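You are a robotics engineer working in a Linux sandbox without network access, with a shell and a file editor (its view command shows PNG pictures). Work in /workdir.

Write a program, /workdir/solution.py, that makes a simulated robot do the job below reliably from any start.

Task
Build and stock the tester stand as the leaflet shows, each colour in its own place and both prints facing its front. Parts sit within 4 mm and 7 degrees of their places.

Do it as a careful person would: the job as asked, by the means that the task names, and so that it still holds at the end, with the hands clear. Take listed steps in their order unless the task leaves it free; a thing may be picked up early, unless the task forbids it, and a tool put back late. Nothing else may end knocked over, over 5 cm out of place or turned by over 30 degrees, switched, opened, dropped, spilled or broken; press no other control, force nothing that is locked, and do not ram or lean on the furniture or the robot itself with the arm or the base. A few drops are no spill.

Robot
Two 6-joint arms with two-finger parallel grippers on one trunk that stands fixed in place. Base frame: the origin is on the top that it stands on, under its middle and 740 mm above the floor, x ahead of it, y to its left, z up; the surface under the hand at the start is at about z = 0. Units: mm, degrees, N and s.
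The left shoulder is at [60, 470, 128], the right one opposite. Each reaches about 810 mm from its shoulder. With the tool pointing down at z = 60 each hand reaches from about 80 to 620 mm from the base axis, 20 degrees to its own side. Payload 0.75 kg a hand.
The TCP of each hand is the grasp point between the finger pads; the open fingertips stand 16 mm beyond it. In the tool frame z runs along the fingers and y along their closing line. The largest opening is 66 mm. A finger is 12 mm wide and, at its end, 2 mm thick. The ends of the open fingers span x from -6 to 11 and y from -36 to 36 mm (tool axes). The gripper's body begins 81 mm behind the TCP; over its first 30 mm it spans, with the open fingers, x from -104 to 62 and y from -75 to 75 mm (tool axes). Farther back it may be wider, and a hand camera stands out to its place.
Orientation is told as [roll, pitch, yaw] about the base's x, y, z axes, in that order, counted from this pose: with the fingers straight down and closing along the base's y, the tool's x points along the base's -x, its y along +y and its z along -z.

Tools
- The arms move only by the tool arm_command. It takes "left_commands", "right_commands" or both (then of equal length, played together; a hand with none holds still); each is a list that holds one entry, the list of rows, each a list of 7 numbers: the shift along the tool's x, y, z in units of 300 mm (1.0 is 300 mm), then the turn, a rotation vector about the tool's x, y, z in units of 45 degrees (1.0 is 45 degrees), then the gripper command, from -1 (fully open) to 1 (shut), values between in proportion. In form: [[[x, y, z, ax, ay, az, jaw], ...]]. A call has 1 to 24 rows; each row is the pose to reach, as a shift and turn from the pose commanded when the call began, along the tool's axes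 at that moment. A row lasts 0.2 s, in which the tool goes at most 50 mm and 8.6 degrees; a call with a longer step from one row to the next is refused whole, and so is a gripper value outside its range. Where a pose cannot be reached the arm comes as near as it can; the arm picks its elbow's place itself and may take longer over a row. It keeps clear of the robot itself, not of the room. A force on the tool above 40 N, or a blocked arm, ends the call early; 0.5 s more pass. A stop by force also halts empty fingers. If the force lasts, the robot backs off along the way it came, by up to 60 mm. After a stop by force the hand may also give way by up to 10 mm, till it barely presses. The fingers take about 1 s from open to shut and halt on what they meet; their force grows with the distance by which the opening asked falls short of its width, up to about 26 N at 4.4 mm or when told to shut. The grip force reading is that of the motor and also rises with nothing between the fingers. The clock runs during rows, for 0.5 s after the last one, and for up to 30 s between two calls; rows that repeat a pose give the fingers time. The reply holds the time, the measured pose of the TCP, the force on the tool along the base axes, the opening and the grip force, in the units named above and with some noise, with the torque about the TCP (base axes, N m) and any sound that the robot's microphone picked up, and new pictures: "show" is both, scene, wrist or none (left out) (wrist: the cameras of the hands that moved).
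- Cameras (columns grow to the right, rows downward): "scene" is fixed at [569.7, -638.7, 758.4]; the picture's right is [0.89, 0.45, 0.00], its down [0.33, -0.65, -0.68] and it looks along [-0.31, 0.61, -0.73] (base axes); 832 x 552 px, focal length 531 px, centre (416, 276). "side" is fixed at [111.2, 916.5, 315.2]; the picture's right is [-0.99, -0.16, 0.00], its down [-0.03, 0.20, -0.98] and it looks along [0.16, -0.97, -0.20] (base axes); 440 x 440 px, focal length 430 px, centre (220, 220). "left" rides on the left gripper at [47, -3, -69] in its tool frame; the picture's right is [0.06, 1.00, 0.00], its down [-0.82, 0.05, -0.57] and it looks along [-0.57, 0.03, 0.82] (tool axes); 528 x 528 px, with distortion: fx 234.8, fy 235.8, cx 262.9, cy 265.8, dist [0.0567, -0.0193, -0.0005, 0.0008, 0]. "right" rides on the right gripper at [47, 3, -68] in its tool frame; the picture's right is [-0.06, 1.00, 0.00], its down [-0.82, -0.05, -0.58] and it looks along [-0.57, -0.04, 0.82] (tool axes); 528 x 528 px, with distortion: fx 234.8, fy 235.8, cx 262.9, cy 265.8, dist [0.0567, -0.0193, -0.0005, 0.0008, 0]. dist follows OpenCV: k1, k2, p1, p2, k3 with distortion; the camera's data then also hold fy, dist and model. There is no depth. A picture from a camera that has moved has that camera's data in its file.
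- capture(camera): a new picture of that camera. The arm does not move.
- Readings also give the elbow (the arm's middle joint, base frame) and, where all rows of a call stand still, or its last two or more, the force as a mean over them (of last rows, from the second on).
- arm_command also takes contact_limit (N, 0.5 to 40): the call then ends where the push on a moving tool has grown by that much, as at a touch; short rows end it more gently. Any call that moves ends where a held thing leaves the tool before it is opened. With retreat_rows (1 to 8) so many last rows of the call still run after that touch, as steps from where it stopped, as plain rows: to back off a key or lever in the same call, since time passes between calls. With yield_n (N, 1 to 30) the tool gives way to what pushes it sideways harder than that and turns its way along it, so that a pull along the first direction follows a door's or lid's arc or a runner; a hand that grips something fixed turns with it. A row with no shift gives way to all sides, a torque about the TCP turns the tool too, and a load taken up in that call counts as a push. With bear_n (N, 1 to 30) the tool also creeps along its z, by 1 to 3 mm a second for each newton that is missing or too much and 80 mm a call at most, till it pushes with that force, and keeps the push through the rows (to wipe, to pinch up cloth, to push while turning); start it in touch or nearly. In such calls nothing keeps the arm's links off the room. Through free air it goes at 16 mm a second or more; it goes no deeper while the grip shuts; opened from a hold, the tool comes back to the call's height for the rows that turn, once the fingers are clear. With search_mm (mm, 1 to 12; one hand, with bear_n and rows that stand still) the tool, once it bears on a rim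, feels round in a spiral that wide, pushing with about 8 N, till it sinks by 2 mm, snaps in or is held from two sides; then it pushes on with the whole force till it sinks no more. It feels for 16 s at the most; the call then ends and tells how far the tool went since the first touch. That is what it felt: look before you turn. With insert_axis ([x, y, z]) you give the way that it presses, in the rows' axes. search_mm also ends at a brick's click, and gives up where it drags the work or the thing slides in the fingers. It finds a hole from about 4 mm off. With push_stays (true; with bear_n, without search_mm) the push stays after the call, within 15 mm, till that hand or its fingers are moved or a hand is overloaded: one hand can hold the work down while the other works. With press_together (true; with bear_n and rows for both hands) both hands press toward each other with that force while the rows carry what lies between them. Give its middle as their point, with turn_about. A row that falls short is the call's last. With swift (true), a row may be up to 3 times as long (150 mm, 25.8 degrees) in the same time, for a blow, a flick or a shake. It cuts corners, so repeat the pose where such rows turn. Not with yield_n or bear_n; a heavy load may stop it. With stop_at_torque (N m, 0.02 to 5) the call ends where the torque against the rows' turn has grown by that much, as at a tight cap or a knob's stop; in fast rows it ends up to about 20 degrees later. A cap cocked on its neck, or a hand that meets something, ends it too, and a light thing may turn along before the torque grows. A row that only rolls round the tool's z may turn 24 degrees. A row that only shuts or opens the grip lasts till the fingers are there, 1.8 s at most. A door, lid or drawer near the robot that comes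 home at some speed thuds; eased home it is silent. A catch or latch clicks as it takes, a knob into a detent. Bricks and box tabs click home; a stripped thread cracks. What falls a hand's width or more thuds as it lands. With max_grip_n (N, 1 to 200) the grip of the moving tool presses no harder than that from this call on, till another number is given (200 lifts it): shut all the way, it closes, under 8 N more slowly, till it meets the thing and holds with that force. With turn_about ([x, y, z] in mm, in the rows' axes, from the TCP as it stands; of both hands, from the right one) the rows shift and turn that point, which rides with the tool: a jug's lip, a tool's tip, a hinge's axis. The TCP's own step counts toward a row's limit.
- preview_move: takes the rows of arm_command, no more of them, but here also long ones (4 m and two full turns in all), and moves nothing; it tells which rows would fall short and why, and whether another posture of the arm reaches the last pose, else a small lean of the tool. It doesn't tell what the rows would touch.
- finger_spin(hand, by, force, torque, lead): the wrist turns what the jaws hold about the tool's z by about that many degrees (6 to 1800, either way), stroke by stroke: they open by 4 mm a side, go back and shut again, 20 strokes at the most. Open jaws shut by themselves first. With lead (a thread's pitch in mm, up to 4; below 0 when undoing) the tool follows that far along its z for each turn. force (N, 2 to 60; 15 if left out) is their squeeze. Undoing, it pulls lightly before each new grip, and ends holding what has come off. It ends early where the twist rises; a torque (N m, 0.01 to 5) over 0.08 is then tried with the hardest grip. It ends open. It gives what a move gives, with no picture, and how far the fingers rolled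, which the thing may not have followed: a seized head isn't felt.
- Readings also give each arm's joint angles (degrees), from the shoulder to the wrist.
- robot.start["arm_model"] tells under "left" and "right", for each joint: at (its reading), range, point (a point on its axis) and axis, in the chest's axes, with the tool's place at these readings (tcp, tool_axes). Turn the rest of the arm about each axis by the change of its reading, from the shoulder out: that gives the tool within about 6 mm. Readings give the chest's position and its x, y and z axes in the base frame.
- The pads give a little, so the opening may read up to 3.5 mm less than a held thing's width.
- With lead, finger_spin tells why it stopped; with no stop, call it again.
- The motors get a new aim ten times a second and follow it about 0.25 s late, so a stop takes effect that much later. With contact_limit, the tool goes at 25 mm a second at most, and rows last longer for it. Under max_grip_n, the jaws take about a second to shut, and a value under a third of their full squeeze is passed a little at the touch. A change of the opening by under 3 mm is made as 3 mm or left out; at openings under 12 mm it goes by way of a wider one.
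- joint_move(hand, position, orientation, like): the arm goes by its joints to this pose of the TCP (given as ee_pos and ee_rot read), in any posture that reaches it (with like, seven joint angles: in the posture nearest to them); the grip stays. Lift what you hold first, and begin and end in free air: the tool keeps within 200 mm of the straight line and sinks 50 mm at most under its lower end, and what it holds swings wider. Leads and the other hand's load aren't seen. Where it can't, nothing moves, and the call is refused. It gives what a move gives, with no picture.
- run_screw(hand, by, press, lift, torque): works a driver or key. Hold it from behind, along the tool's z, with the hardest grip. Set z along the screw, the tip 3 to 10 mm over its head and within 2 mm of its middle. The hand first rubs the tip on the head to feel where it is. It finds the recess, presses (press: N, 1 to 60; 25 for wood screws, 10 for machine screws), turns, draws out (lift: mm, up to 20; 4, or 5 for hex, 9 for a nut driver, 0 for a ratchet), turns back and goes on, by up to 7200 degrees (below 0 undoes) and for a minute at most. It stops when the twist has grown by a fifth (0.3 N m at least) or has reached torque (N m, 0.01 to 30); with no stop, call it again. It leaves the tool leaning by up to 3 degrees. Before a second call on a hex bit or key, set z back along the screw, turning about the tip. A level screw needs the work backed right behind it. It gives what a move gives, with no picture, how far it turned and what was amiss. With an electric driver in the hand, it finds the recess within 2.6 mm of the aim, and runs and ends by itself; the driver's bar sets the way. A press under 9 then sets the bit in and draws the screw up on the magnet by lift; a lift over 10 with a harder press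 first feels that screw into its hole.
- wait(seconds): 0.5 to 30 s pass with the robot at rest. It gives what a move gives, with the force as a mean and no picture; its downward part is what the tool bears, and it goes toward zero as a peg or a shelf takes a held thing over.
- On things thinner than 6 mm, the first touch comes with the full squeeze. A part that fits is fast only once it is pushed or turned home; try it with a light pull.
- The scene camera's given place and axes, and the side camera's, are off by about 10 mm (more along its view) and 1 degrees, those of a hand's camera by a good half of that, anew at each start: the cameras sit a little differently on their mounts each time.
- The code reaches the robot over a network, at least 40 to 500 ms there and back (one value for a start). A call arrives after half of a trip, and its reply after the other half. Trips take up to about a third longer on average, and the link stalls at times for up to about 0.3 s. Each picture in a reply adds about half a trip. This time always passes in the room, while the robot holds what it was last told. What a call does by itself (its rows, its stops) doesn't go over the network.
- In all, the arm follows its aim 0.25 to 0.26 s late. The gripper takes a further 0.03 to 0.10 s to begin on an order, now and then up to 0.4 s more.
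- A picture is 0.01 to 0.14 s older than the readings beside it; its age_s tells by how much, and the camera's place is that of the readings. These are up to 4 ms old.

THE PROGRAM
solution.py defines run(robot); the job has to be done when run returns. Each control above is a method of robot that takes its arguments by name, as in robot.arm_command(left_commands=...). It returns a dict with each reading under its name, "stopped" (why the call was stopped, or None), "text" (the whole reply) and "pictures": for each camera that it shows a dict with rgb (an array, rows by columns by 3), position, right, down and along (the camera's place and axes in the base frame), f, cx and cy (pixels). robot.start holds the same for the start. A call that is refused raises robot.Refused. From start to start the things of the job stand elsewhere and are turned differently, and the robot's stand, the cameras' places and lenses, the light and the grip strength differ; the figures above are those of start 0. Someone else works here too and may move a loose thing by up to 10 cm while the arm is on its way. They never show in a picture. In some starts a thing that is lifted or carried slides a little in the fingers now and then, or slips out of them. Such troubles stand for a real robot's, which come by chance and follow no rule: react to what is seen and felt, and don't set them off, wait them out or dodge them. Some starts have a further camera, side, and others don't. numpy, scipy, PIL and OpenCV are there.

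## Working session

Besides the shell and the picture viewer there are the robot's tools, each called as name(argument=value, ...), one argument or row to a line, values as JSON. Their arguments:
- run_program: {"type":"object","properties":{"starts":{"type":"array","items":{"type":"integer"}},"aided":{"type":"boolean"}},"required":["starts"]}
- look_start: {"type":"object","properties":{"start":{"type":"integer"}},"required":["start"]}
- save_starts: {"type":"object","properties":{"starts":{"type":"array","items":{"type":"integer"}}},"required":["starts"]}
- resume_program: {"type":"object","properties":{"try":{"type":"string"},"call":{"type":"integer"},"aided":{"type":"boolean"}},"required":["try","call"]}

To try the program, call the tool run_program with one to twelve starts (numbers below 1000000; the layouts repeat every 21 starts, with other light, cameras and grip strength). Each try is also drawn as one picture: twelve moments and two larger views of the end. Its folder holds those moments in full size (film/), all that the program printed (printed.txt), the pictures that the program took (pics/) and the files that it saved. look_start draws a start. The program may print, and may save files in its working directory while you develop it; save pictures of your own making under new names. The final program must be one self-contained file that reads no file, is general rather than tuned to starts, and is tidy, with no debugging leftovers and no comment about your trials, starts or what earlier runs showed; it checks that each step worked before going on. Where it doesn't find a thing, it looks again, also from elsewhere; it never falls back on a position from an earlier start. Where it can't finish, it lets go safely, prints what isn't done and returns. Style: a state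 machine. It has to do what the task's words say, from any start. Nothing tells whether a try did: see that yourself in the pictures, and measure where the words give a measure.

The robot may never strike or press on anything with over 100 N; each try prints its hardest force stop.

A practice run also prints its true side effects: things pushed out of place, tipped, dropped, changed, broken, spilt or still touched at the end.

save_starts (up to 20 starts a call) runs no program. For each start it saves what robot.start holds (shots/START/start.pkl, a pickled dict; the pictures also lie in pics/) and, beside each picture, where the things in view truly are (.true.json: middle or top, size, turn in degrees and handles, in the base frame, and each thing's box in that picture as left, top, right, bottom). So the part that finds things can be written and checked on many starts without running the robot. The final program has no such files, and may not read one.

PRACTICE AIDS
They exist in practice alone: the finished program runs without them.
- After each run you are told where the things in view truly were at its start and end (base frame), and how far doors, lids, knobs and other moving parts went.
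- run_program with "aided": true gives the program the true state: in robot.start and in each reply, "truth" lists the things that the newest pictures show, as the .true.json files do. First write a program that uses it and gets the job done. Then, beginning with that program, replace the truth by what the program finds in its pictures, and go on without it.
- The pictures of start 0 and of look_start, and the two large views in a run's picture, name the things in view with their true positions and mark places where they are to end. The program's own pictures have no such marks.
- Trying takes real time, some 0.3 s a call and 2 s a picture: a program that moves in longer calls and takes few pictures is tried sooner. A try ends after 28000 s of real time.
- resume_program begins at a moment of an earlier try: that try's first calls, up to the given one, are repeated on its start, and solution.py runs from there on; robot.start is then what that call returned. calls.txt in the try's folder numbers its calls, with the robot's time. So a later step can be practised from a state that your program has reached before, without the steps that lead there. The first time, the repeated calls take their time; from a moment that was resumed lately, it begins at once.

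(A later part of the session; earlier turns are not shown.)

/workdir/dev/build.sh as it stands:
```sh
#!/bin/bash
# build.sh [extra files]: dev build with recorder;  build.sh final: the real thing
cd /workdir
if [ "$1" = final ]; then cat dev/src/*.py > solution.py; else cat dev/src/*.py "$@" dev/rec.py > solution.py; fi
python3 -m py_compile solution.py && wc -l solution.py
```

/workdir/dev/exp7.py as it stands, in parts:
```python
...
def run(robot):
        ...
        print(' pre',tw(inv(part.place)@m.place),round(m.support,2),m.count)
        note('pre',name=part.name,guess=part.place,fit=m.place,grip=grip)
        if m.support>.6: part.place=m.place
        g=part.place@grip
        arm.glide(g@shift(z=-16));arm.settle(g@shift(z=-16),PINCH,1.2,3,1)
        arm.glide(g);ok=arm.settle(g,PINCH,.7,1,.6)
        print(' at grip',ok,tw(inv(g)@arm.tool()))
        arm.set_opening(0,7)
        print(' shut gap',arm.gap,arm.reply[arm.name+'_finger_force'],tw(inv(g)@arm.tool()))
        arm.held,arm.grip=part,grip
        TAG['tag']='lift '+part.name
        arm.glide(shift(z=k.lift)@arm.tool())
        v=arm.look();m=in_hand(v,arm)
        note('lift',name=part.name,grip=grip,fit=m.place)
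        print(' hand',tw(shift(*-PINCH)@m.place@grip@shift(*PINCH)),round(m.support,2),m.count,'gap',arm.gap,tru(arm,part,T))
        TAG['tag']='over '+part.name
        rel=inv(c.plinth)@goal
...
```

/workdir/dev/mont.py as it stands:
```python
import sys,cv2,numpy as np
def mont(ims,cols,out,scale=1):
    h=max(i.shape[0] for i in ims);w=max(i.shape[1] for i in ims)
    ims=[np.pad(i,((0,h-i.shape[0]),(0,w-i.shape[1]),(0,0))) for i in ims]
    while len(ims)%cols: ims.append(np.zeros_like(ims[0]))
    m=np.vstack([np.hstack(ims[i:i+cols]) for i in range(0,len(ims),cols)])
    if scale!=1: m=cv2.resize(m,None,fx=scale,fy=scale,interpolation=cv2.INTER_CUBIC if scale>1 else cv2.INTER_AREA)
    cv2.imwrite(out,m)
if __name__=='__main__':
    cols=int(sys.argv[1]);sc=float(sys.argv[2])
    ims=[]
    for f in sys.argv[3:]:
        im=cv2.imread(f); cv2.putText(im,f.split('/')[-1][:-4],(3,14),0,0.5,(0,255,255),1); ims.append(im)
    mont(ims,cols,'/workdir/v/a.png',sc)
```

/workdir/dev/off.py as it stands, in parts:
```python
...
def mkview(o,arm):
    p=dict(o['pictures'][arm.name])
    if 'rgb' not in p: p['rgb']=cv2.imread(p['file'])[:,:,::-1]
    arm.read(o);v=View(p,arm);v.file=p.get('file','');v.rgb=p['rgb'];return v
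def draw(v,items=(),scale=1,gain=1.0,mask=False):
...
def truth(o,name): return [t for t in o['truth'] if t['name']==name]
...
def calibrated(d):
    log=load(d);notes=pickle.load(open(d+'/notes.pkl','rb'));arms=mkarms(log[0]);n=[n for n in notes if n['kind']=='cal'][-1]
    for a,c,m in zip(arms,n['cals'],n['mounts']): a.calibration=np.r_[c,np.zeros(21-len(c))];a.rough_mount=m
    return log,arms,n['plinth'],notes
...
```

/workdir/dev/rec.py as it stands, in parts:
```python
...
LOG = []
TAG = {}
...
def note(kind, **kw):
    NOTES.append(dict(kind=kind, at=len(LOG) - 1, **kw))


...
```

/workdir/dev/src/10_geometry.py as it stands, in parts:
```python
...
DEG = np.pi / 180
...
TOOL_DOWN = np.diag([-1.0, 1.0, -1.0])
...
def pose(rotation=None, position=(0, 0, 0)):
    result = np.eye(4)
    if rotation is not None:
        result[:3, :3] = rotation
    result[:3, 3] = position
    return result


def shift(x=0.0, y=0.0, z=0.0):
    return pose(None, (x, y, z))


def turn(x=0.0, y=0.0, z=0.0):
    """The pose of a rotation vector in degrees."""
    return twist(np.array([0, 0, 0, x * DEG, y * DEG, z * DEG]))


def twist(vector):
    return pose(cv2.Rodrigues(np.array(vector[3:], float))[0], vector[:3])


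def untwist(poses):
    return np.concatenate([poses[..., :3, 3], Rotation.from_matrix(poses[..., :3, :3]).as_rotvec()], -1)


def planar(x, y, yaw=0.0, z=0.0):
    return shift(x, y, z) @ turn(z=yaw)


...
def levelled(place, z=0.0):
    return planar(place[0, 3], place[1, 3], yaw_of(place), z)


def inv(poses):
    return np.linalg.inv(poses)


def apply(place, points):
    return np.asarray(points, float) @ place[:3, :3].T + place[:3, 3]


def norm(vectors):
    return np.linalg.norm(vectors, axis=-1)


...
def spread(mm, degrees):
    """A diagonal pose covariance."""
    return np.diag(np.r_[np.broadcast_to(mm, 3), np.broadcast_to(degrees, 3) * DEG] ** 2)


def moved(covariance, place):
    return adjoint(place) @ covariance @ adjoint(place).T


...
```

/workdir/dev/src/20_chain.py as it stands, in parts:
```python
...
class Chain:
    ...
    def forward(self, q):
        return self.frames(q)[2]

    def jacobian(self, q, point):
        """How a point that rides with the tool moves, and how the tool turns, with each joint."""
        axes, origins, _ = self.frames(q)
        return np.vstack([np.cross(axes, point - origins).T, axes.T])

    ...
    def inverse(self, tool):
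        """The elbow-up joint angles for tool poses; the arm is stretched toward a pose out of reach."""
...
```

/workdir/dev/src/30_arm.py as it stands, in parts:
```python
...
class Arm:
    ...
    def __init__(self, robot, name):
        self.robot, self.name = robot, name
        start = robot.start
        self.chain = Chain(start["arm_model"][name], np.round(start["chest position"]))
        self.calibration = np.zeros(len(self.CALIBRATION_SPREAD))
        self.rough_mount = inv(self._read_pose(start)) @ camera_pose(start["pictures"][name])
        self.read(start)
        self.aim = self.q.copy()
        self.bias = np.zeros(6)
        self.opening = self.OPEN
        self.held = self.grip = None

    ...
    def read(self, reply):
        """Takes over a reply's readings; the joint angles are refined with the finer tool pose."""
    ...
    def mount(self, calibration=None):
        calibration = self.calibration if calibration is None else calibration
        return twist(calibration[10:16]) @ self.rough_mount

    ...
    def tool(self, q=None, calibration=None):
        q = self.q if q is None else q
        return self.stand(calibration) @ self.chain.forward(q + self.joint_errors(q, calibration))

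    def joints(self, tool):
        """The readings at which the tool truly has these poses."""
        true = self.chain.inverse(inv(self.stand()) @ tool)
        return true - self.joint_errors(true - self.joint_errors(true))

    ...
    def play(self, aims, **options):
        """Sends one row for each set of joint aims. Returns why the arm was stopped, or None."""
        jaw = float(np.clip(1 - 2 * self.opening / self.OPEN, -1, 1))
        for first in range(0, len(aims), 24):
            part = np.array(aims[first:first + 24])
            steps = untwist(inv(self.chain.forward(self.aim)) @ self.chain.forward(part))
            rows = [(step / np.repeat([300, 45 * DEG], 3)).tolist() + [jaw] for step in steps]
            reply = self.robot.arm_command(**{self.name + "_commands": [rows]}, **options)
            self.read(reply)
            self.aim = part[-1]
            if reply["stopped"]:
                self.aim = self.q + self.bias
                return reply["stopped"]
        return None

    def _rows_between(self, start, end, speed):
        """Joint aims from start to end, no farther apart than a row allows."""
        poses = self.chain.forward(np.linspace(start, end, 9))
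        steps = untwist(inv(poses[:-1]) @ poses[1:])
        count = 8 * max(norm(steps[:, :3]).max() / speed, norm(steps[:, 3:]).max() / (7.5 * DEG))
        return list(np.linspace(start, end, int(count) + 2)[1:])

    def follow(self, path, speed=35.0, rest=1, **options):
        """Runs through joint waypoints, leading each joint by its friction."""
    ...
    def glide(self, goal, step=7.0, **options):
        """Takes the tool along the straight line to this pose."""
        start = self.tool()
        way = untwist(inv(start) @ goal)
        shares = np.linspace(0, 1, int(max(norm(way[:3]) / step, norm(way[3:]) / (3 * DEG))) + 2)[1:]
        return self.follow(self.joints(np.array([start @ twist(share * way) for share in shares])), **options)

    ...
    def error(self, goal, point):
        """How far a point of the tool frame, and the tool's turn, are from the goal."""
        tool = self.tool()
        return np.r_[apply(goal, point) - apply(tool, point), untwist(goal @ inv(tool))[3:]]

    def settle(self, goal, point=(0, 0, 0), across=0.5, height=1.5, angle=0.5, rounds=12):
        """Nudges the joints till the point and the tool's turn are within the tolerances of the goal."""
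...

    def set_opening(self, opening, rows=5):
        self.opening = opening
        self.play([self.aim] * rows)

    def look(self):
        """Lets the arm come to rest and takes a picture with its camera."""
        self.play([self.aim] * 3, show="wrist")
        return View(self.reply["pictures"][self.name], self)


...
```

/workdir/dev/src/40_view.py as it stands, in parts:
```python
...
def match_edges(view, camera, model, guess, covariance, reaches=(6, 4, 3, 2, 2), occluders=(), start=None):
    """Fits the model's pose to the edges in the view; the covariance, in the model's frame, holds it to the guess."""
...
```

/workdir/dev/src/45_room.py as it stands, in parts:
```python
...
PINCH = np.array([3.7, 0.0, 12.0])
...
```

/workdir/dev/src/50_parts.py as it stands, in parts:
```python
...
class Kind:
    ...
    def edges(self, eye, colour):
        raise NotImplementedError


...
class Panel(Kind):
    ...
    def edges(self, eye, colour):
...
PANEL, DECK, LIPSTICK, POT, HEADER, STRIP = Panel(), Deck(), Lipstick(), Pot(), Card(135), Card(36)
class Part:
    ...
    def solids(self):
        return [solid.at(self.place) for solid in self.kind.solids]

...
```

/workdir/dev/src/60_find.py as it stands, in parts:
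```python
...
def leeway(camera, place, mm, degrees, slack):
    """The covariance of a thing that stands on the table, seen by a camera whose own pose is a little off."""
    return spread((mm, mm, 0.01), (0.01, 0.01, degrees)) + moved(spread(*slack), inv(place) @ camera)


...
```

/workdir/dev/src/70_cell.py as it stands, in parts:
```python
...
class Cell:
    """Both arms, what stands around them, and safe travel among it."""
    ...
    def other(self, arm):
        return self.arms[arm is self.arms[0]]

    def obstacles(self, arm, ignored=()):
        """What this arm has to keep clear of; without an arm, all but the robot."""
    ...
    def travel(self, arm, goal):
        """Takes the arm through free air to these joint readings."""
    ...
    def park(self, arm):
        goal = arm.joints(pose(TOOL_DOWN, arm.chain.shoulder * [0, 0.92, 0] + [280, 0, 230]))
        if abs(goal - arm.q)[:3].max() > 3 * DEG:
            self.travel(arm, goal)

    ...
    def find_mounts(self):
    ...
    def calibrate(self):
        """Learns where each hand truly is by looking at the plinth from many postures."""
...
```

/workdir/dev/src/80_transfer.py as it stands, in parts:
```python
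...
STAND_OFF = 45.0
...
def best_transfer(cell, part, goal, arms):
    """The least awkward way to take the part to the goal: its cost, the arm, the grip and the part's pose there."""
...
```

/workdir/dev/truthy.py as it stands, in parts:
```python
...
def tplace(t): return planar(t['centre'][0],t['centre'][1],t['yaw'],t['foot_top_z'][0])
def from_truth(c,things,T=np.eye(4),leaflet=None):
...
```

```bash
cd /workdir
python3 - <<'EOF'
p='dev/src/30_arm.py';s=open(p).read()
s=s.replace("self.aim = self.q + self.bias\n                return","self.aim = self.q.copy()\n                return")
s=s.replace('''    def set_opening(self''','''    def relax(self):
        """Stops pushing against whatever the hand touches."""
        aim = self.q + self.bias
        self.play(self._rows_between(self.aim, aim, 15.0))

    def raised_by_shoulder(self, q, point, height):
        """The joint readings after the shoulder alone has raised a point of the tool frame."""
        return q + np.eye(6)[1] * height / self.chain.jacobian(q, apply(self.chain.forward(q), point))[2, 1]

    def set_opening(self''')
open(p,'w').write(s)
EOF
cat > dev/exp8.py <<'EOF'
def now(arm,part,T):
    ts=[t for t in arm.reply.get('truth',[]) if t['name']==part.name]
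    if not ts: return None
    return min(ts,key=lambda t:norm(apply(T,t['centre'])-apply(part.place,(0,0,part.kind.solids[0].half[2]))))
def tru(arm,part,T):
    t=now(arm,part,T)
    return t and (t['centre'],t['yaw'],t['tilt'],t['foot_top_z'])
def tw(T): return untwist(T)/np.repeat([1,DEG],3)
def in_hand(view,arm,loose):
    part=arm.held;pinch=arm.grip@shift(*PINCH)
    cov=moved(spread((loose,.15,loose),(.5,loose,.4)),pinch)+moved(spread(.15,.1),arm.grip@arm.mount())
    return match_edges(view,arm.mount(),part.edges,inv(arm.grip),cov,(3,2,2))
def sink(arm,held,top,goal,k):
    point=inv(held)[:3,3]
    left=lambda:(inv(goal)@arm.tool()@inv(held))[2,3]
    aim=arm.aim.copy();aim[1]=arm.raised_by_shoulder(arm.q,point,k.depth-6.5-left())[1]+arm.bias[1]+arm.FRICTION[1]
    arm.play(list(np.linspace(arm.aim,aim,6)[1:])+[aim])
    out=[];stuck=0;asked=k.depth-6.5
    half=max(k.solids[0].half[:2])
    while True:
        r=left();out.append('%.1f(%d)'%(r,stuck))
        if r<1.5 or stuck>=5: break
        stuck=stuck+1 if r>asked+3 else 0
        asked=max(r-9,-3.5)
        share=np.clip((r-5)/(k.depth-5),0,1)
        base=shift(z=asked)@goal@twist(share*untwist(inv(goal)@top))
        if stuck:
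            a=.5+.5*stuck;b=min(a/half/DEG,1.5) if k is not POT else 0
            offs=[planar(a*np.cos(t),a*np.sin(t),b*np.sin(1.5*t)) for t in np.arange(1,7)*np.pi/3+stuck]+[np.eye(4)]
            st=arm.follow(arm.joints(np.array([base@o@held for o in offs])))
        else: st=arm.glide(base@held,5)
        if st: out.append('STOP');break
    print(' sink',*out,tw(inv(goal)@arm.tool()@inv(held)))
    return left()
def run(robot):
    c=Cell(robot);L,R=c.arms
    c.find_mounts();TAG['tag']='cal';c.calibrate()
    note('cal',cals=[a.calibration for a in c.arms],mounts=[a.rough_mount for a in c.arms],plinth=c.plinth)
    things=[t for o in LOG for t in o.get('truth',[])]
    T=c.plinth@inv(tplace([t for t in things if t['name']=='tester plinth'][0]))
    from_truth(c,things,T);seated=[]
    for part in c.parts:
      k=part.kind
      for attempt in range(3):
        cost,arm,grip,goal=best_transfer(c,part,c.plinth@part.seat,c.arms)
        if not np.isfinite(cost): print(part.name,'no way');break
        print('==',part.name,arm.name,round(cost,1),'tilt',round(np.arctan2(-grip[2,0],-grip[2,2])/DEG),'call',len(LOG))
        c.park(c.other(arm))
        arm.opening=k.width+2*k.margin
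        TAG['tag']='pre '+part.name
        c.travel(arm,arm.joints(part.place@grip@shift(z=-STAND_OFF-10)))
        gone=False
        for back in (STAND_OFF+10,{PANEL:32}.get(k,20)):
            if back<40: arm.glide(part.place@grip@shift(z=-back));arm.settle(part.place@grip@shift(z=-back),PINCH,1.2,2,1)
            v=arm.look()
            m=match_edges(v,v.camera,part.edges,part.place,leeway(v.camera,part.place,3,3,(.5,.2)),(10,7,5,3,2,2) if back>40 else (5,3,2,2),c.obstacles(arm,(part,)))
            print(' pre',tw(inv(part.place)@m.place),round(m.support,2),m.count)
            note('pre',name=part.name,guess=part.place,fit=m.place,grip=grip)
            t=now(arm,part,T)
            if t and norm((T@tplace(t))[:2,3]-part.place[:2,3])>8:
                print(' MOVED',t);part.place=T@tplace(t);gone=True
                if k is DECK: c.fixtures['rest']=c.fixtures['rest']
                break
            if m.support>.6: part.place=levelled(m.place,part.place[2,3])
        if gone: arm.glide(arm.tool()@shift(z=-30));continue
        g=part.place@grip
        arm.glide(g);ok=arm.settle(g,PINCH,1.,1.5,.8,4)
        arm.set_opening(0,7)
        err=tw(inv(g@shift(*PINCH))@arm.tool()@shift(*PINCH))
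        print(' shut gap',arm.gap,ok,err)
        grip=g=grip@shift(*PINCH)@shift(err[0],0,err[2])@turn(y=err[4])@shift(*-PINCH)
        arm.held,arm.grip=part,grip
        TAG['tag']='lift '+part.name
        arm.glide(shift(z=k.lift)@arm.tool())
        def hand(what):
            v=arm.look();m=in_hand(v,arm,1.);part.place=arm.tool()@inv(grip)
            note(what,name=part.name,grip=grip,fit=m.place,plinth=c.plinth,goal=goal)
            t=now(arm,part,T);mid=(0,0,sum(t['foot_top_z'])/2-t['foot_top_z'][0]) if t else 0
            print(' hand',tw(inv(m.place)@inv(grip))*-1,round(m.support,2),m.count,'gap',arm.gap,t and (t['tilt'],(apply(T,t['centre'])-apply(part.place,mid)).round(1)))
            return v
        hand('lift')
        if arm.gap<k.width-4: print('LOST',tru(arm,part,T));return
        TAG['tag']='over '+part.name
        rel=inv(c.plinth)@goal;point=inv(grip)[:3,3]
        c.travel(arm,arm.joints(shift(z=k.depth+16)@goal@grip))
        for tries in range(3):
          for stage in range(2):
            v=hand('over' if stage==0 else 'hover')
            if arm.gap<k.width-4: print('LOST',tru(arm,part,T));return
            occ=[s for p in c.parts for s in p.solids()]
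            pm=match_edges(v,v.camera,plinth_edges,c.plinth,leeway(v.camera,c.plinth,2,.5,(1,.3)),(8,5,3,2,2),occ)
            print(' target',tw(inv(goal)@pm.place@rel),round(pm.support,2),pm.count)
            goal=pm.place@rel;top=goal
            if k is LIPSTICK:
                d=c.parts[2];dm=match_edges(v,v.camera,d.edges,pm.place@d.seat,spread((1.5,1,.5),(.5,.3,.5)),(6,4,3,2,2),[s for p in c.parts if p is not d for s in p.solids()])
                top=dm.place@inv(d.seat)@rel;print(' deck',tw(inv(goal)@top),round(dm.support,2),dm.count)
            entry=shift(z=k.depth-1)@top@grip
            hover=arm.tool(arm.raised_by_shoulder(arm.joints(entry),point,5.5))
            if stage==0: arm.glide(hover)
            n=len(LOG);ok=arm.settle(hover,point,(1,.45)[stage],1.5,(.6,.35)[stage])
            TAG['tag']='hover '+part.name
          print(' hover',ok,len(LOG)-n,arm.error(hover,point)/np.repeat([1,DEG],3))
          r=sink(arm,grip,top,goal,k)
          TAG['tag']='seated '+part.name;arm.look()
          if r<3: break
          arm.relax();arm.glide(shift(z=k.depth+12)@top@grip)
        else: print('FAILED');return
        arm.relax()
        arm.set_opening(k.width+2*k.slack,6);arm.held=None;part.place=goal
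        arm.glide(arm.tool()@shift(z=-STAND_OFF))
        TAG['tag']='done '+part.name;v=arm.look()
        seated.append((part,rel))
        pm=match_edges(v,v.camera,plinth_edges,c.plinth,leeway(v.camera,c.plinth,2,.5,(1,.3)),(8,5,3,2,2),[s for p in c.parts for s in p.solids()])
        if pm.support>.8 and pm.count>80: c.plinth=levelled(pm.place)
        for p,r in seated: p.place=c.plinth@r
        note('done',name=part.name,place=part.place,plinth=c.plinth)
        t=now(arm,part,T);tp=[t for t in arm.reply['truth'] if t['name']=='tester plinth']
        print(' done',t and tp and (apply(inv(tplace(tp[0])),tplace(t)[:3,3])-part.seat[:3,3],t['yaw']-tp[0]['yaw'],t['tilt']),tp and (tp[0]['centre'],tp[0]['yaw']))
        break
      else: return
      if not np.isfinite(cost) and k in(PANEL,DECK): return
    c.park(L);c.park(R)
EOF
dev/build.sh dev/truthy.py dev/exp8.py
```

```text
1382 solution.py
```

run_program(
  starts=[4,12],
  aided=true,
)

```text
start 4: the program ran to its end; ended at 385 s after 176 calls; force stops 0; side effects: tester deck is still touched; picture: runs/013_start4/film.png
truly, at the start (base frame, mm): tester plinth middle [161.0, 20.0, 11.0], turned 82.0 degrees; side panel middle [216.0, 340.0, 38.0], turned -90.0 degrees; side panel middle [216.0, 260.0, 38.0], turned -90.0 degrees; header card middle [381.0, 300.0, 72.0], turned -90.0 degrees; front strip middle [306.0, 300.0, 22.0], turned -90.0 degrees; lipstick deck middle [375.0, -210.0, 17.0], turned -88.0 degrees; beige lipstick middle [488.0, -399.0, 37.0], turned 58.0 degrees; pink lipstick middle [160.0, -195.0, 37.0], turned -90.0 degrees; orange lipstick middle [299.0, 32.0, 37.0], turned 29.0 degrees; red lipstick middle [178.0, -241.0, 37.0], turned -101.0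 degrees; purple lipstick middle [159.0, -337.0, 37.0], turned 145.0 degrees; brown lipstick middle [300.0, -149.0, 37.0], turned 28.0 degrees; green balm pot middle [58.0, -190.0, 14.0], turned 25.0 degrees; yellow balm pot middle [317.0, -405.0, 14.0], turned -136.0 degrees; blue balm pot middle [280.0, -258.0, 14.0], turned 106.0 degrees; leaflet middle [574.0, 24.0, 133.0], turned -87.0 degrees
truly, at the end (base frame, mm): tester plinth middle [161.0, 23.0, 11.0], turned 82.0 degrees; side panel middle [128.0, -77.0, 40.0], turned 82.0 degrees; side panel middle [158.0, 129.0, 40.0], turned -98.0 degrees; header card middle [381.0, 300.0, 72.0], turned -90.0 degrees; front strip middle [306.0, 300.0, 22.0], turned -90.0 degrees; lipstick deck middle [143.0, 22.0, 79.0], turned 81.0 degrees; beige lipstick middle [488.0, -399.0, 37.0], turned 58.0 degrees; pink lipstick middle [160.0, -195.0, 37.0], turned -90.0 degrees; orange lipstick middle [299.0, 32.0, 37.0], turned 29.0 degrees; red lipstick middle [178.0, -241.0, 37.0], turned -101.0 degrees; purple lipstick middle [159.0, -337.0, 37.0], turned 145.0 degrees; brown lipstick middle [300.0, -149.0, 37.0], turned 28.0 degrees; green balm pot middle [58.0, -190.0, 14.0], turned 25.0 degrees; yellow balm pot middle [317.0, -405.0, 14.0], turned -136.0 degrees; blue balm pot middle [280.0, -258.0, 14.0], turned 106.0 degrees; round overcap middle [262.0, 581.0, 15.0], turned -90.0 degrees
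.13 -0.11]
 done (array([-0.47, -0.37,  0.  ]), 0.0, 0) ([161.0, 21.0, 11.0], 82.0)
== side panel left 0.1 tilt 0 call 81
 pre [ 1.13  0.7   0.06  0.03 -0.14  0.28] 0.76 45
 pre [-0.23 -0.23 -0.03  0.02 -0.05 -0.07] 0.83 35
 shut gap 4.9 False [-0.06 -1.16 -0.97  0.12 -0.2   0.1 ]
 hand [ 1.21 -0.8   0.36 -0.18 -1.17  0.19] 0.74 43 gap 4.8 (1, array([-1. ,  0.3, -0.5]))
 hand [ 0.82 -0.86  0.27 -0.12 -0.69  0.16] 0.81 42 gap 4.8 (0, array([-0.3,  1.5,  0.9]))
 target [0.7  0.04 0.7  0.01 0.09 0.02] 0.97 222
 hand [ 0.38 -1.16  0.14 -0.65 -0.24  0.1 ] 0.63 43 gap 4.8 (1, array([-0.4,  0.8,  0.9]))
 target [ 0.06 -0.17 -0.09  0.03 -0.06  0.12] 0.94 199
 hover True 3 [-0.15  0.28 -0.15  0.07  0.01  0.18]
 sink 8.4(0) -1.4(0) [-0.53  0.22 -1.38 -0.14  0.41 -0.11]
 done (array([-0.44, -0.42,  0.  ]), -180.0, 0) ([160.0, 21.0, 11.0], 82.0)
== lipstick deck right 0.1 tilt 10 call 110
 pre [ 0.69  0.67 -1.12 -0.01  0.25 -0.13] 0.96 185
 pre [-0.23 -0.18 -1.34 -0.03  0.22  0.  ] 0.91 170
 shut gap 55.2 True [ 0.82  1.69 -0.94 -0.25  0.07  0.11]
 hand [ 0.56 -0.   -1.37 -0.08  0.47 -0.  ] 0.79 167 gap 55.2 (0, array([-1.1,  1.4, -0.1]))
 hand [ 0.47  0.17 -2.11  0.16  1.94 -0.02] 0.32 168 gap 55.0 (1, array([-0.6, -0.7, -7.7]))
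 target [ 1.16 -0.36 -0.99  0.27 -0.07 -0.13] 1.0 91
 hand [ 0.65  0.16 -2.03  0.15  1.78 -0.01] 0.31 168 gap 55.0 (0, array([-0.5, -0.4, -6. ]))
 target [-0.22 -0.08  0.17 -0.   -0.03  0.1 ] 1.0 90
 hover True 8 [ 0.1   0.41 -1.17  0.04  0.04  0.03]
 sink 7.9(0) 6.4(0) 6.6(1) 6.3(2) 6.1(3) 6.1(4) 6.1(5) [ 4.46  0.71  6.13 -0.12 -1.32  0.12]
 hand [ 0.53  0.12 -0.78  0.01  0.3  -0.19] 0.22 167 gap 55.0 (1, array([-0.5, -0.6, -7.4]))
 target [ 1.67  0.05  0.12 -0.01 -0.09 -0.23] 1.0 94
 hand [ 0.41  0.12 -0.73  0.02  0.12 -0.17] 0.22 167 gap 55.0 (0, array([ 0. ,  0. , -6.6]))
 target [-0.15  0.22 -0.05  0.02  0.02  0.07] 1.0 91
 hover True 0 [-0.27 -0.28  0.14 -0.09  0.27  0.17]
 sink 6.0(0) 5.7(0) 5.8(1) 5.6(2) 5.5(3) 5.4(4) 5.5(5) [ 2.69  0.18  5.53  0.06 -1.25  0.11]
 hand [ 0.22  0.26 -1.77  0.23  1.48 -0.1 ] 0.33 168 gap 55.0 (1, array([-0.7, -0.6, -7.3]))
 target [-0.04  0.02 -0.01 -0.01  0.01 -0.05] 1.0 93
 hand [ 0.64  0.24 -1.85  0.23  1.29 -0.01] 0.36 168 gap 55.0 (0, array([-1.1, -0.3, -4.8]))
 target [-0.   -0.1   0.04  0.   -0.01 -0.  ] 1.0 91
 hover True 0 [-0.24  0.35  0.03  0.05 -0.04 -0.1 ]
 sink 6.7(0) 4.8(0) 5.0(1) 4.8(2) 5.0(3) 5.0(4) 5.2(5) [ 2.11  0.03  5.2   0.17 -0.93  0.01]
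FAILED
calls 177 pictures 48 cpu 58 t 385.3

start 12: the program ran to its end; ended at 255 s after 105 calls; force stops 0; side effects: tester cheek is still touched; picture: runs/013_start12/film.png
truly, at the start (base frame, mm): tester plinth middle [257.0, 34.0, 11.0], turned 14.0 degrees; side panel middle [266.0, 340.0, 38.0], turned -90.0 degrees; side panel middle [266.0, 260.0, 38.0], turned -90.0 degrees; header card middle [431.0, 300.0, 72.0], turned -90.0 degrees; front strip middle [356.0, 300.0, 22.0], turned -90.0 degrees; lipstick deck middle [466.0, -207.0, 17.0], turned -90.0 degrees; beige lipstick middle [510.0, -375.0, 37.0], turned 20.0 degrees; pink lipstick middle [366.0, -156.0, 37.0], turned -55.0 degrees; orange lipstick middle [249.0, -198.0, 37.0], turned 44.0 degrees; red lipstick middle [336.0, 190.0, 37.0], turned 150.0 degrees; purple lipstick middle [293.0, -231.0, 37.0], turned 50.0 degrees; brown lipstick middle [139.0, -116.0, 37.0], turned 44.0 degrees; green balm pot middle [473.0, 15.0, 14.0], turned 57.0 degrees; yellow balm pot middle [108.0, -240.0, 14.0], turned -72.0 degrees; blue balm pot middle [308.0, -378.0, 14.0], turned 137.0 degrees; wooden rest middle [466.0, -207.0, 7.0], turned -90.0 degrees
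truly, at the end (base frame, mm): tester plinth middle [257.0, 36.0, 11.0], turned 13.0 degrees; side panel middle [151.0, 33.0, 61.0], turned 14.0 degrees; side panel middle [266.0, 260.0, 38.0], turned -90.0 degrees; header card middle [431.0, 300.0, 72.0], turned -90.0 degrees; front strip middle [356.0, 300.0, 22.0], turned -90.0 degrees; lipstick deck middle [466.0, -207.0, 17.0], turned -90.0 degrees; beige lipstick middle [510.0, -375.0, 37.0], turned 20.0 degrees; pink lipstick middle [366.0, -156.0, 37.0], turned -55.0 degrees; orange lipstick middle [249.0, -198.0, 37.0], turned 44.0 degrees; red lipstick middle [336.0, 190.0, 37.0], turned 150.0 degrees; purple lipstick middle [293.0, -231.0, 37.0], turned 50.0 degrees; brown lipstick middle [139.0, -116.0, 37.0], turned 44.0 degrees; green balm pot middle [473.0, 15.0, 14.0], turned 57.0 degrees; yellow balm pot middle [108.0, -240.0, 14.0], turned -72.0 degrees; blue balm pot middle [308.0, -378.0, 14.0], turned 137.0 degrees; wooden rest middle [466.0, -207.0, 7.0], turned -90.0 degrees
left [0.8 0.4 0.4 0.7 0.5 0.7 0.6 1.4 0.4]
right [0.8 0.4 0.4 0.7 0.5 0.7 0.6 1.4 0.4 0.7 0.9 0.3 0.3 0.4 0.3 0.5 0.6 0.6]
== side panel left 0.1 tilt 0 call 41
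 pre [ 0.1   2.81 -0.23  0.08 -0.09 -0.  ] 0.6 47
 pre [-0.06  2.18 -0.31  0.06 -0.02 -0.12] 0.67 46
 shut gap 5.0 True [-0.18 -0.26 -0.72  0.    0.24 -0.11]
 hand [-1.1   0.85  0.4   0.41  0.96  0.13] 0.74 43 gap 5.0 (1, array([-2.5,  0.1,  0.2]))
 hand [-0.25 -0.63 -0.81 -0.58 -0.13  0.19] 0.17 42 gap 5.0 (1, array([ 0.1, -0.5, -6.4]))
 target [ 0.17 -0.05 -0.19 -0.13 -0.02  0.03] 0.81 161
 hand [ 0.08 -0.48  0.48  0.09  0.09 -0.09] 0.16 43 gap 5.0 (0, array([ 0.1, -0.7, -5.6]))
 target [ 0.11  0.07 -0.1   0.06 -0.03 -0.02] 0.81 147
 hover False 12 [-0.1   0.98 -0.85  0.23 -0.07  0.03]
 sink 10.7(0) 5.6(0) 5.5(1) 5.5(2) 5.5(3) 5.6(4) 5.6(5) [ 0.04 -3.6   5.6  -0.95  0.02  0.08]
 hand [-1.38  2.19 -1.45  1.61  0.71  0.15] 0.91 43 gap 5.0 (1, array([ 0.5,  0.2, -5.4]))
 target [ 0.2   1.25 -0.15 -0.04  0.07 -0.27] 0.79 152
 hand [-1.25 -0.06 -1.28 -0.36  0.67  0.15] 0.48 42 gap 5.0 (0, array([ 0. , -0.2, -5.6]))
 target [ 0.43 -0.1   0.21 -0.03 -0.1  -0.07] 0.77 149
 hover True 1 [ 0.02  0.32 -0.7  -0.02  0.04  0.19]
 sink 8.3(0) 5.2(0) 5.3(1) 5.3(2) 5.4(3) 5.4(4) 5.4(5) [-0.16 -4.76  5.38 -1.48  0.05  0.07]
 hand [-1.51 -0.36 -1.19 -0.53  0.98  0.14] 0.5 42 gap 5.0 (2, array([-0.5,  0.1, -6.1]))
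 target [-0.07  2.55  0.21  0.11  0.07 -0.64] 0.79 148
 hand [-1.35 -0.43 -1.17 -0.56  0.83  0.16] 0.48 42 gap 5.0 (1, array([-0.8, -0.5, -5.8]))
 target [ 0.22  0.13 -0.4   0.03 -0.01 -0.01] 0.79 143
 hover True 0 [ 0.19 -0.06  0.92  0.09 -0.04 -0.02]
 sink 8.6(0) 5.7(0) 5.4(1) 5.4(2) 5.3(3) 5.3(4) 5.3(5) [-0.22 -3.49  5.33 -1.28 -0.02 -0.08]
FAILED
calls 106 pictures 34 cpu 42 t 254.9
```

```bash
cd /workdir && cat > dev/t_x.py <<'EOF'
from off import *
exec(open('dev/truthy.py').read())
ims=[]
for d,name,k in (('runs/013_start4','lipstick deck',DECK),('runs/013_start12','side panel',PANEL)):
    log,arms,pl,notes=calibrated(d)
    T=pl@inv(tplace([t for o in log for t in o['truth'] if t['name']=='tester plinth'][0]))
    ns=[n for n in notes if n['kind'] in('lift','over','hover') and n['name']==name]
    for n in ns[:3]:
        o=log[n['at']];a=[a for a in arms if a.name in o['pictures']][0];v=mkview(o,a)
        ims.append(draw(v,[(lambda e:k.edges(e,None),inv(n['grip']),a.mount())],2,1.2)[100:660,250:810])
    for i in range(ns[0]['at']-2,ns[2]['at']+1):
        o=log[i];a.read(o);P=a.tool()@inv(ns[0]['grip']);mid=apply(P,(0,0,3 if k is DECK else 34))
        ts=truth(o,name);t=min(ts,key=lambda t:norm(apply(T,t['centre'])-mid))
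        print(i,o['t'],len(o['args'][a.name+'_commands'][0]),(apply(T,t['centre'])-mid),t['tilt'],a.gap,o[a.name+'_finger_force'],o['text'].split('\n')[-1][:80])
mont(ims,3,'v/a.png')
EOF
python3 dev/t_x.py; head -14 runs/013_start4/printed.txt
```

```text
123 291.0 7 [-1.18  1.39  0.  ] 0 55.2 32.8 chest axes: [[1.0, 0.0, 0.0], [0.0, 1.0, 0.0], [0.0, 0.0, 1.0]]
124 292.9 5 [-0.9   1.66 -0.16] 0 55.2 32.9 chest axes: [[1.0, 0.0, 0.0], [0.0, 1.0, 0.0], [0.0, 0.0, 1.0]]
125 294.2 3 [-1.14  1.36  0.4 ] 0 55.2 33.0 chest axes: [[1.0, 0.0, 0.0], [0.0, 1.0, 0.0], [0.0, 0.0, 1.0]]
126 301.9 24 [-1.16  0.17 -1.17] 4 55.2 32.9 chest axes: [[1.0, 0.0, 0.0], [0.0, 1.0, 0.0], [0.0, 0.0, 1.0]]
127 303.6 5 [-0.77 -0.72 -5.91] 1 55.0 32.9 chest axes: [[1.0, 0.0, 0.0], [0.0, 1.0, 0.0], [0.0, 0.0, 1.0]]
128 305.0 3 [-0.57 -0.64 -5.67] 1 55.0 32.4 chest axes: [[1.0, 0.0, 0.0], [0.0, 1.0, 0.0], [0.0, 0.0, 1.0]]
129 306.5 3 [-0.43  0.38 -6.25] 1 55.0 32.8 chest axes: [[1.0, 0.0, 0.0], [0.0, 1.0, 0.0], [0.0, 0.0, 1.0]]
130 307.7 2 [-0.48 -0.55 -6.28] 0 55.0 33.0 chest axes: [[1.0, 0.0, 0.0], [0.0, 1.0, 0.0], [0.0, 0.0, 1.0]]
131 309.0 3 [-0.48 -0.37 -5.97] 0 55.0 32.7 chest axes: [[1.0, 0.0, 0.0], [0.0, 1.0, 0.0], [0.0, 0.0, 1.0]]
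50 158.7 7 [-2.18 -0.34 -0.  ] 0 5.0 30.7 chest axes: [[1.0, 0.0, 0.0], [0.0, 1.0, 0.0], [0.0, 0.0, 1.0]]
51 160.4 5 [-2.34 -0.07  0.61] 1 5.0 30.6 chest axes: [[1.0, 0.0, 0.0], [0.0, 1.0, 0.0], [0.0, 0.0, 1.0]]
52 161.7 3 [-2.53  0.05  0.17] 1 5.0 31.3 chest axes: [[1.0, 0.0, 0.0], [0.0, 1.0, 0.0], [0.0, 0.0, 1.0]]
53 168.7 19 [ 0.12  0.16 -5.21] 1 5.0 30.9 chest axes: [[1.0, 0.0, 0.0], [0.0, 1.0, 0.0], [0.0, 0.0, 1.0]]
54 170.0 3 [ 0.04 -0.55 -5.41] 1 5.0 30.8 chest axes: [[1.0, 0.0, 0.0], [0.0, 1.0, 0.0], [0.0, 0.0, 1.0]]
55 171.4 2 [ 0.06 -0.52 -5.04] 0 5.0 31.1 chest axes: [[1.0, 0.0, 0.0], [0.0, 1.0, 0.0], [0.0, 0.0, 1.0]]
56 172.8 3 [ 0.08 -0.7  -5.08] 0 5.0 31.5 chest axes: [[1.0, 0.0, 0.0], [0.0, 1.0, 0.0], [0.0, 0.0, 1.0]]
left [0.7 0.5 1.  0.6 0.7 0.5 0.8 0.9 0.4]
right [0.7 0.5 1.  0.6 0.7 0.5 0.8 0.9 0.4 0.5 0.9 0.7 0.7 0.9 1.4 0.7 0.7 3. ]
== side panel left 0.1 tilt 0 call 41
 pre [ 0.36  4.61  0.02  0.06 -0.02  0.26] 0.55 47
 pre [ 0.72 -0.12  0.04  0.01 -0.07 -0.03] 0.75 36
 shut gap 4.8 True [-0.89 -0.76 -0.42  0.12 -0.12  0.65]
 hand [ 1.23 -0.07  0.29  0.01 -1.16  0.2 ] 0.79 43 gap 4.8 (0, array([-0.6,  0.4, -0.1]))
 hand [ 0.51 -0.39  0.18 -0.68 -0.41  0.05] 0.64 44 gap 4.8 (1, array([-1.2,  0.5,  0.6]))
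 target [ 0.2  -0.15 -0.1  -0.05  0.03  0.02] 0.96 198
 hand [ 1.13 -0.25  0.01 -0.08 -1.01  0.08] 0.79 43 gap 4.8 (1, array([-1.1,  0.5,  1.6]))
 target [-0.22  0.09  0.02  0.06 -0.05  0.  ] 0.93 160
 hover False 12 [ 0.92 -3.58  4.95 -0.71 -0.1  -0.03]
 sink 14.7(0) 1.3(1) [ 0.43 -0.55  1.33 -0.02 -0.13 -0.11]
 done (array([-0.47, -0.37,  0.  ]), 0.0, 0) ([161.0, 21.0, 11.0], 82.0)
```

View /workdir/v/a.png

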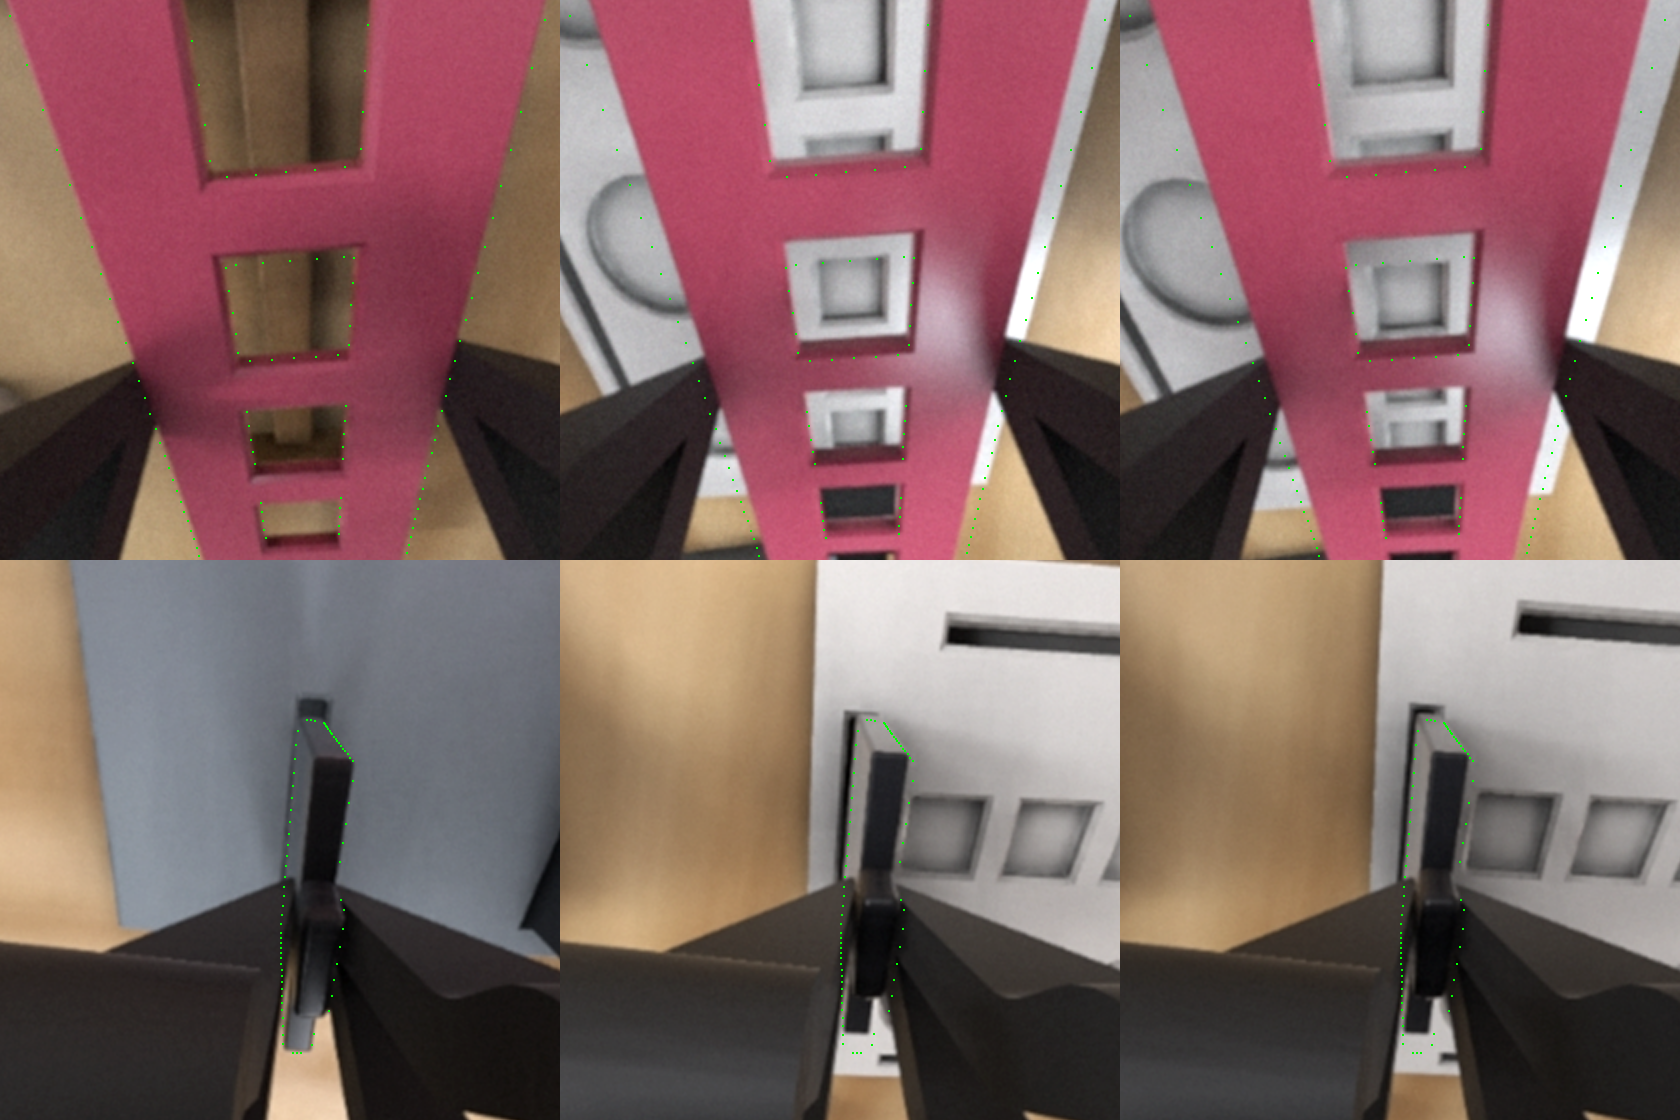

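```bash
cd /workdir
cat > dev/t_x.py <<'EOF'
from off import *
exec(open('dev/truthy.py').read())
log,arms,pl,notes=calibrated('runs/013_start4')
a=arms[0];n=[n for n in notes if n['kind']=='over'][0]
aim=None
for i,o in enumerate(log[:80]):
    if i==0: a.read(o);aim=a.chain.forward(a.q);continue
    if 'left_commands' in o['args']:
        r=np.array(o['args']['left_commands'][0][-1][:6])*np.repeat([300,45*DEG],3);aim=aim@twist(r)
        q0=a.q;a.read(o)
        if i>=41: print(i,o['tag'][:5],len(o['args']['left_commands'][0]),'lead',(a.chain.inverse(aim)-a.q)/DEG,'moved',(a.q-q0)/DEG,tw(inv(n['goal'])@a.tool()@inv(n['grip']))[:3] if i>55 else '')
EOF
python3 dev/t_x.py
```

```text
42 pre s 24 lead [-0.82  0.48 -0.16  0.49  0.18 -0.4 ] moved [-33.48  -1.1   21.46   1.79 -21.49 140.58] 
43 pre s 2 lead [-0.41  0.49 -0.04  0.35  0.28 -0.28] moved [-1.78 -0.07  0.81  0.2  -1.    5.78] 
44 pre s 3 lead [-0.41  0.48 -0.05  0.38  0.26 -0.39] moved [ 0.    0.01  0.02 -0.03  0.02  0.11] 
45 pre s 6 lead [ 0.05  0.97 -0.09  0.17  0.14 -0.01] moved [ 0.45  3.87  3.68 -0.52 -5.21  0.51] 
46 pre s 2 lead [ 0.16  0.47 -0.25  0.21  0.3  -0.2 ] moved [ 0.31 -0.87  0.03 -0.17 -0.22  0.51] 
47 pre s 3 lead [ 0.15  0.47 -0.25  0.2   0.3  -0.21] moved [ 0.01 -0.    0.01  0.    0.    0.  ] 
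48 pre s 6 lead [-0.12  0.8   0.06  0.42  0.38 -0.58] moved [-0.    5.47  3.66 -0.05 -8.02 -0.29] 
49 pre s 2 lead [-0.23 -0.19  0.14  0.37  0.42 -0.08] moved [ 0.01 -0.45  0.15  0.05 -0.04 -0.11] 
50 pre s 2 lead [-0.13 -0.16 -0.03  0.29  0.8   0.01] moved [-0.18 -0.54 -0.    0.08  0.09 -0.  ] 
51 pre s 7 lead [-0.21  0.02 -0.1   0.35  0.45 -0.71] moved [ 0.08 -0.17  0.07 -0.06  0.35  0.71] 
52 lift  5 lead [-0.38 -0.09 -0.52  0.48  0.46 -0.61] moved [ 0.4  -3.23 -2.8  -0.11  6.35  0.41] 
53 lift  3 lead [-0.38 -0.03 -0.47  0.46  0.44 -0.6 ] moved [-0.01 -0.06 -0.05  0.02  0.01 -0.01] 
54 over  24 lead [ 0.04  0.91 -1.15 -0.35  0.37 -0.43] moved [ -39.79   67.53 -101.16    0.72   34.55 -205.13] 
55 over  3 lead [ 0.12 -0.44  0.78 -0.5  -0.8  -0.23] moved [-1.83  2.3   1.49  0.15 -4.51 -9.12] 
56 over  3 lead [ 0.12 -0.39  0.65 -0.5  -0.71 -0.23] moved [ 0.   -0.05  0.13 -0.   -0.09 -0.  ] [ 2.61 -0.56 32.39]
57 over  3 lead [ 0.08 -1.06  0.85 -0.69 -0.79  0.03] moved [ 0.52 -0.13  3.71 -0.58 -4.27  0.02] [ 0.94 -3.62 14.22]
58 over  2 lead [-0.14 -1.41  0.24 -0.65 -0.28 -0.02] moved [-0.09 -0.28  0.37 -0.28  0.06  0.11] [ 1.81 -1.19 15.03]
59 over  2 lead [-0.1  -0.77 -0.52 -0.45 -0.06  0.02] moved [-0.19 -0.15 -0.62 -0.11  0.3  -0.12] [-0.59  0.62 19.76]
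60 over  2 lead [-0.01 -0.65 -0.57 -0.49 -0.11  0.08] moved [-0.02  0.03 -0.08  0.32 -0.11 -0.02] [-1.06 -0.77 19.93]
61 hover 3 lead [-0.01 -0.59 -0.57 -0.48 -0.07  0.08] moved [ 0.   -0.05  0.   -0.01 -0.03  0.  ] [-1.28 -0.79 20.42]
62 hover 2 lead [-0.01 -0.53 -0.51 -0.78  0.22  0.12] moved [ 0.   -0.06  0.11 -0.01 -0.22 -0.  ] [-1.81 -0.9  20.43]
63 hover 2 lead [-0.01 -0.53 -0.39 -0.66  0.64  0.15] moved [-0.01 -0.01 -0.   -0.21 -0.01  0.  ] [-2.16  0.05 20.52]
64 hover 2 lead [-0.02 -0.49 -0.4  -0.28  0.71  0.04] moved [ 0.01 -0.03  0.01 -0.03  0.16  0.01] [-1.48  0.26 20.77]
65 hover 2 lead [-0.   -0.49 -0.39 -0.55  0.27  0.16] moved [-0.02 -0.    0.    0.41  0.51 -0.02] [ 1.15 -0.74 20.75]
66 hover 2 lead [ 0.09 -0.47  0.02 -0.84 -0.31  0.07] moved [-0.09 -0.02 -0.41 -0.12 -0.19  0.12] [-1.91 -0.11 23.09]
67 hover 2 lead [ 0.25 -0.44  0.39 -0.62 -0.15  0.13] moved [ 0.11 -0.03  0.5  -0.47 -0.51 -0.1 ] [-2.24  0.89 20.85]
68 hover 2 lead [ 0.14 -0.45 -0.03 -0.33  0.24  0.04] moved [ 0.01  0.01  0.31  0.22  0.22 -0.01] [ 0.41  0.53 19.09]
69 hover 2 lead [ 0.17 -0.48 -0.13 -0.41 -0.21  0.13] moved [-0.03  0.03 -0.61  0.17  0.36  0.  ] [-0.61 -0.24 22.01]
70 hover 2 lead [ 0.14 -0.46  0.56 -0.43 -0.78  0.02] moved [ 0.01 -0.02  0.03 -0.01 -0.14  0.  ] [-1.12 -0.43 22.11]
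71 hover 2 lead [ 0.12 -0.48  0.9  -0.7  -0.86  0.01] moved [ 0.02  0.03 -0.01  0.03 -0.23  0.01] [-2.03 -1.07 21.94]
72 hover 2 lead [ 0.11 -0.48  1.06 -0.8  -0.53  0.13] moved [ 0.   -0.    0.1  -0.01 -0.2  -0.  ] [-2.43 -1.15 21.43]
73 hover 2 lead [ 0.13 -0.42 -0.   -0.74  0.09  0.16] moved [-0.02 -0.06  1.25 -0.17 -0.12  0.  ] [ 2.39  1.11 15.46]
74 hover 6 lead [ 0.13  0.71  0.59 -0.62 -0.41  0.1 ] moved [ 0.    0.41 -0.6  -0.12  0.51  0.06] [ 2.47  1.63 14.61]
75 hover 8 lead [ 0.17  0.3  -0.68 -0.55  0.57 -0.33] moved [ 0.08  0.61  1.42  0.17 -2.39  0.16] [ 0.41 -0.6   1.25]
76 seate 3 lead [ 0.16  0.29 -0.68 -0.56  0.58 -0.34] moved [ 0.01  0.01  0.    0.   -0.01  0.  ] [ 0.43 -0.68  1.17]
77 seate 1 lead [ 0.06 -0.18 -0.04 -0.61 -0.   -0.03] moved [ 0.   -0.02  0.09 -0.01 -0.19 -0.  ] [-0.03 -0.76  0.91]
78 seate 6 lead [ 0.07 -0.2  -0.07 -0.63  0.21 -0.02] moved [-0.01  0.02  0.02  0.02 -0.21 -0.01] [-0.79 -0.97  0.58]
79 seate 8 lead [ 0.05  0.05 -0.4  -0.51  0.34 -0.03] moved [ 0.03  0.15 -7.85 -0.11  8.04 -0.01] [-0.7  -0.46 40.16]
```

```bash
cd /workdir && cat > dev/exp9.py <<'EOF'
def run(robot):
    c=Cell(robot);L,R=c.arms;rng=np.random.default_rng(0)
    c.park(R);a=L
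    A=np.array([.5,1.2,1.0,.6,.8,.6])*DEG
    def do(kind,aims,**kw):
        q0,a0=a.q,a.aim;a.play(aims);note(kind,q0=q0,a0=a0,q=a.q,aim=a.aim,aims=np.array(aims),post=post,**kw)
    def dither(aim,f,decay=(1,.75,.5,.3)): return [aim+s*f*d*A for d in decay for s in(1,-1)]+[aim]*2
    for post,p in enumerate([(300,200,220),(200,-70,220)]):
        home=a.joints(pose(TOOL_DOWN,p));c.travel(a,home)
        leads=[]
        for i in range(45):
            f=(.6,1,1.5)[i%3];do('dither',dither(home+rng.uniform(-.5,.5,6)*DEG,f),f=f);leads.append(a.aim-a.q)
        b=np.median(leads,0)
        for i in range(70):
            lead=rng.uniform(-1.3,1.3,6)*A-.15*(a.q-home)
            do('step',[a.q+b+lead]*3,b=b)
            if i%7==0: do('rest',[a.aim]*8,b=b)
        for i in range(70):
            amp=rng.uniform(-2,2,6)*A-.3*(a.q-home);cen=a.q+b
            do('pulse',[cen,cen+amp,cen,cen],b=b,amp=amp)
EOF
dev/build.sh dev/exp9.py
```

```text
1255 solution.py
```

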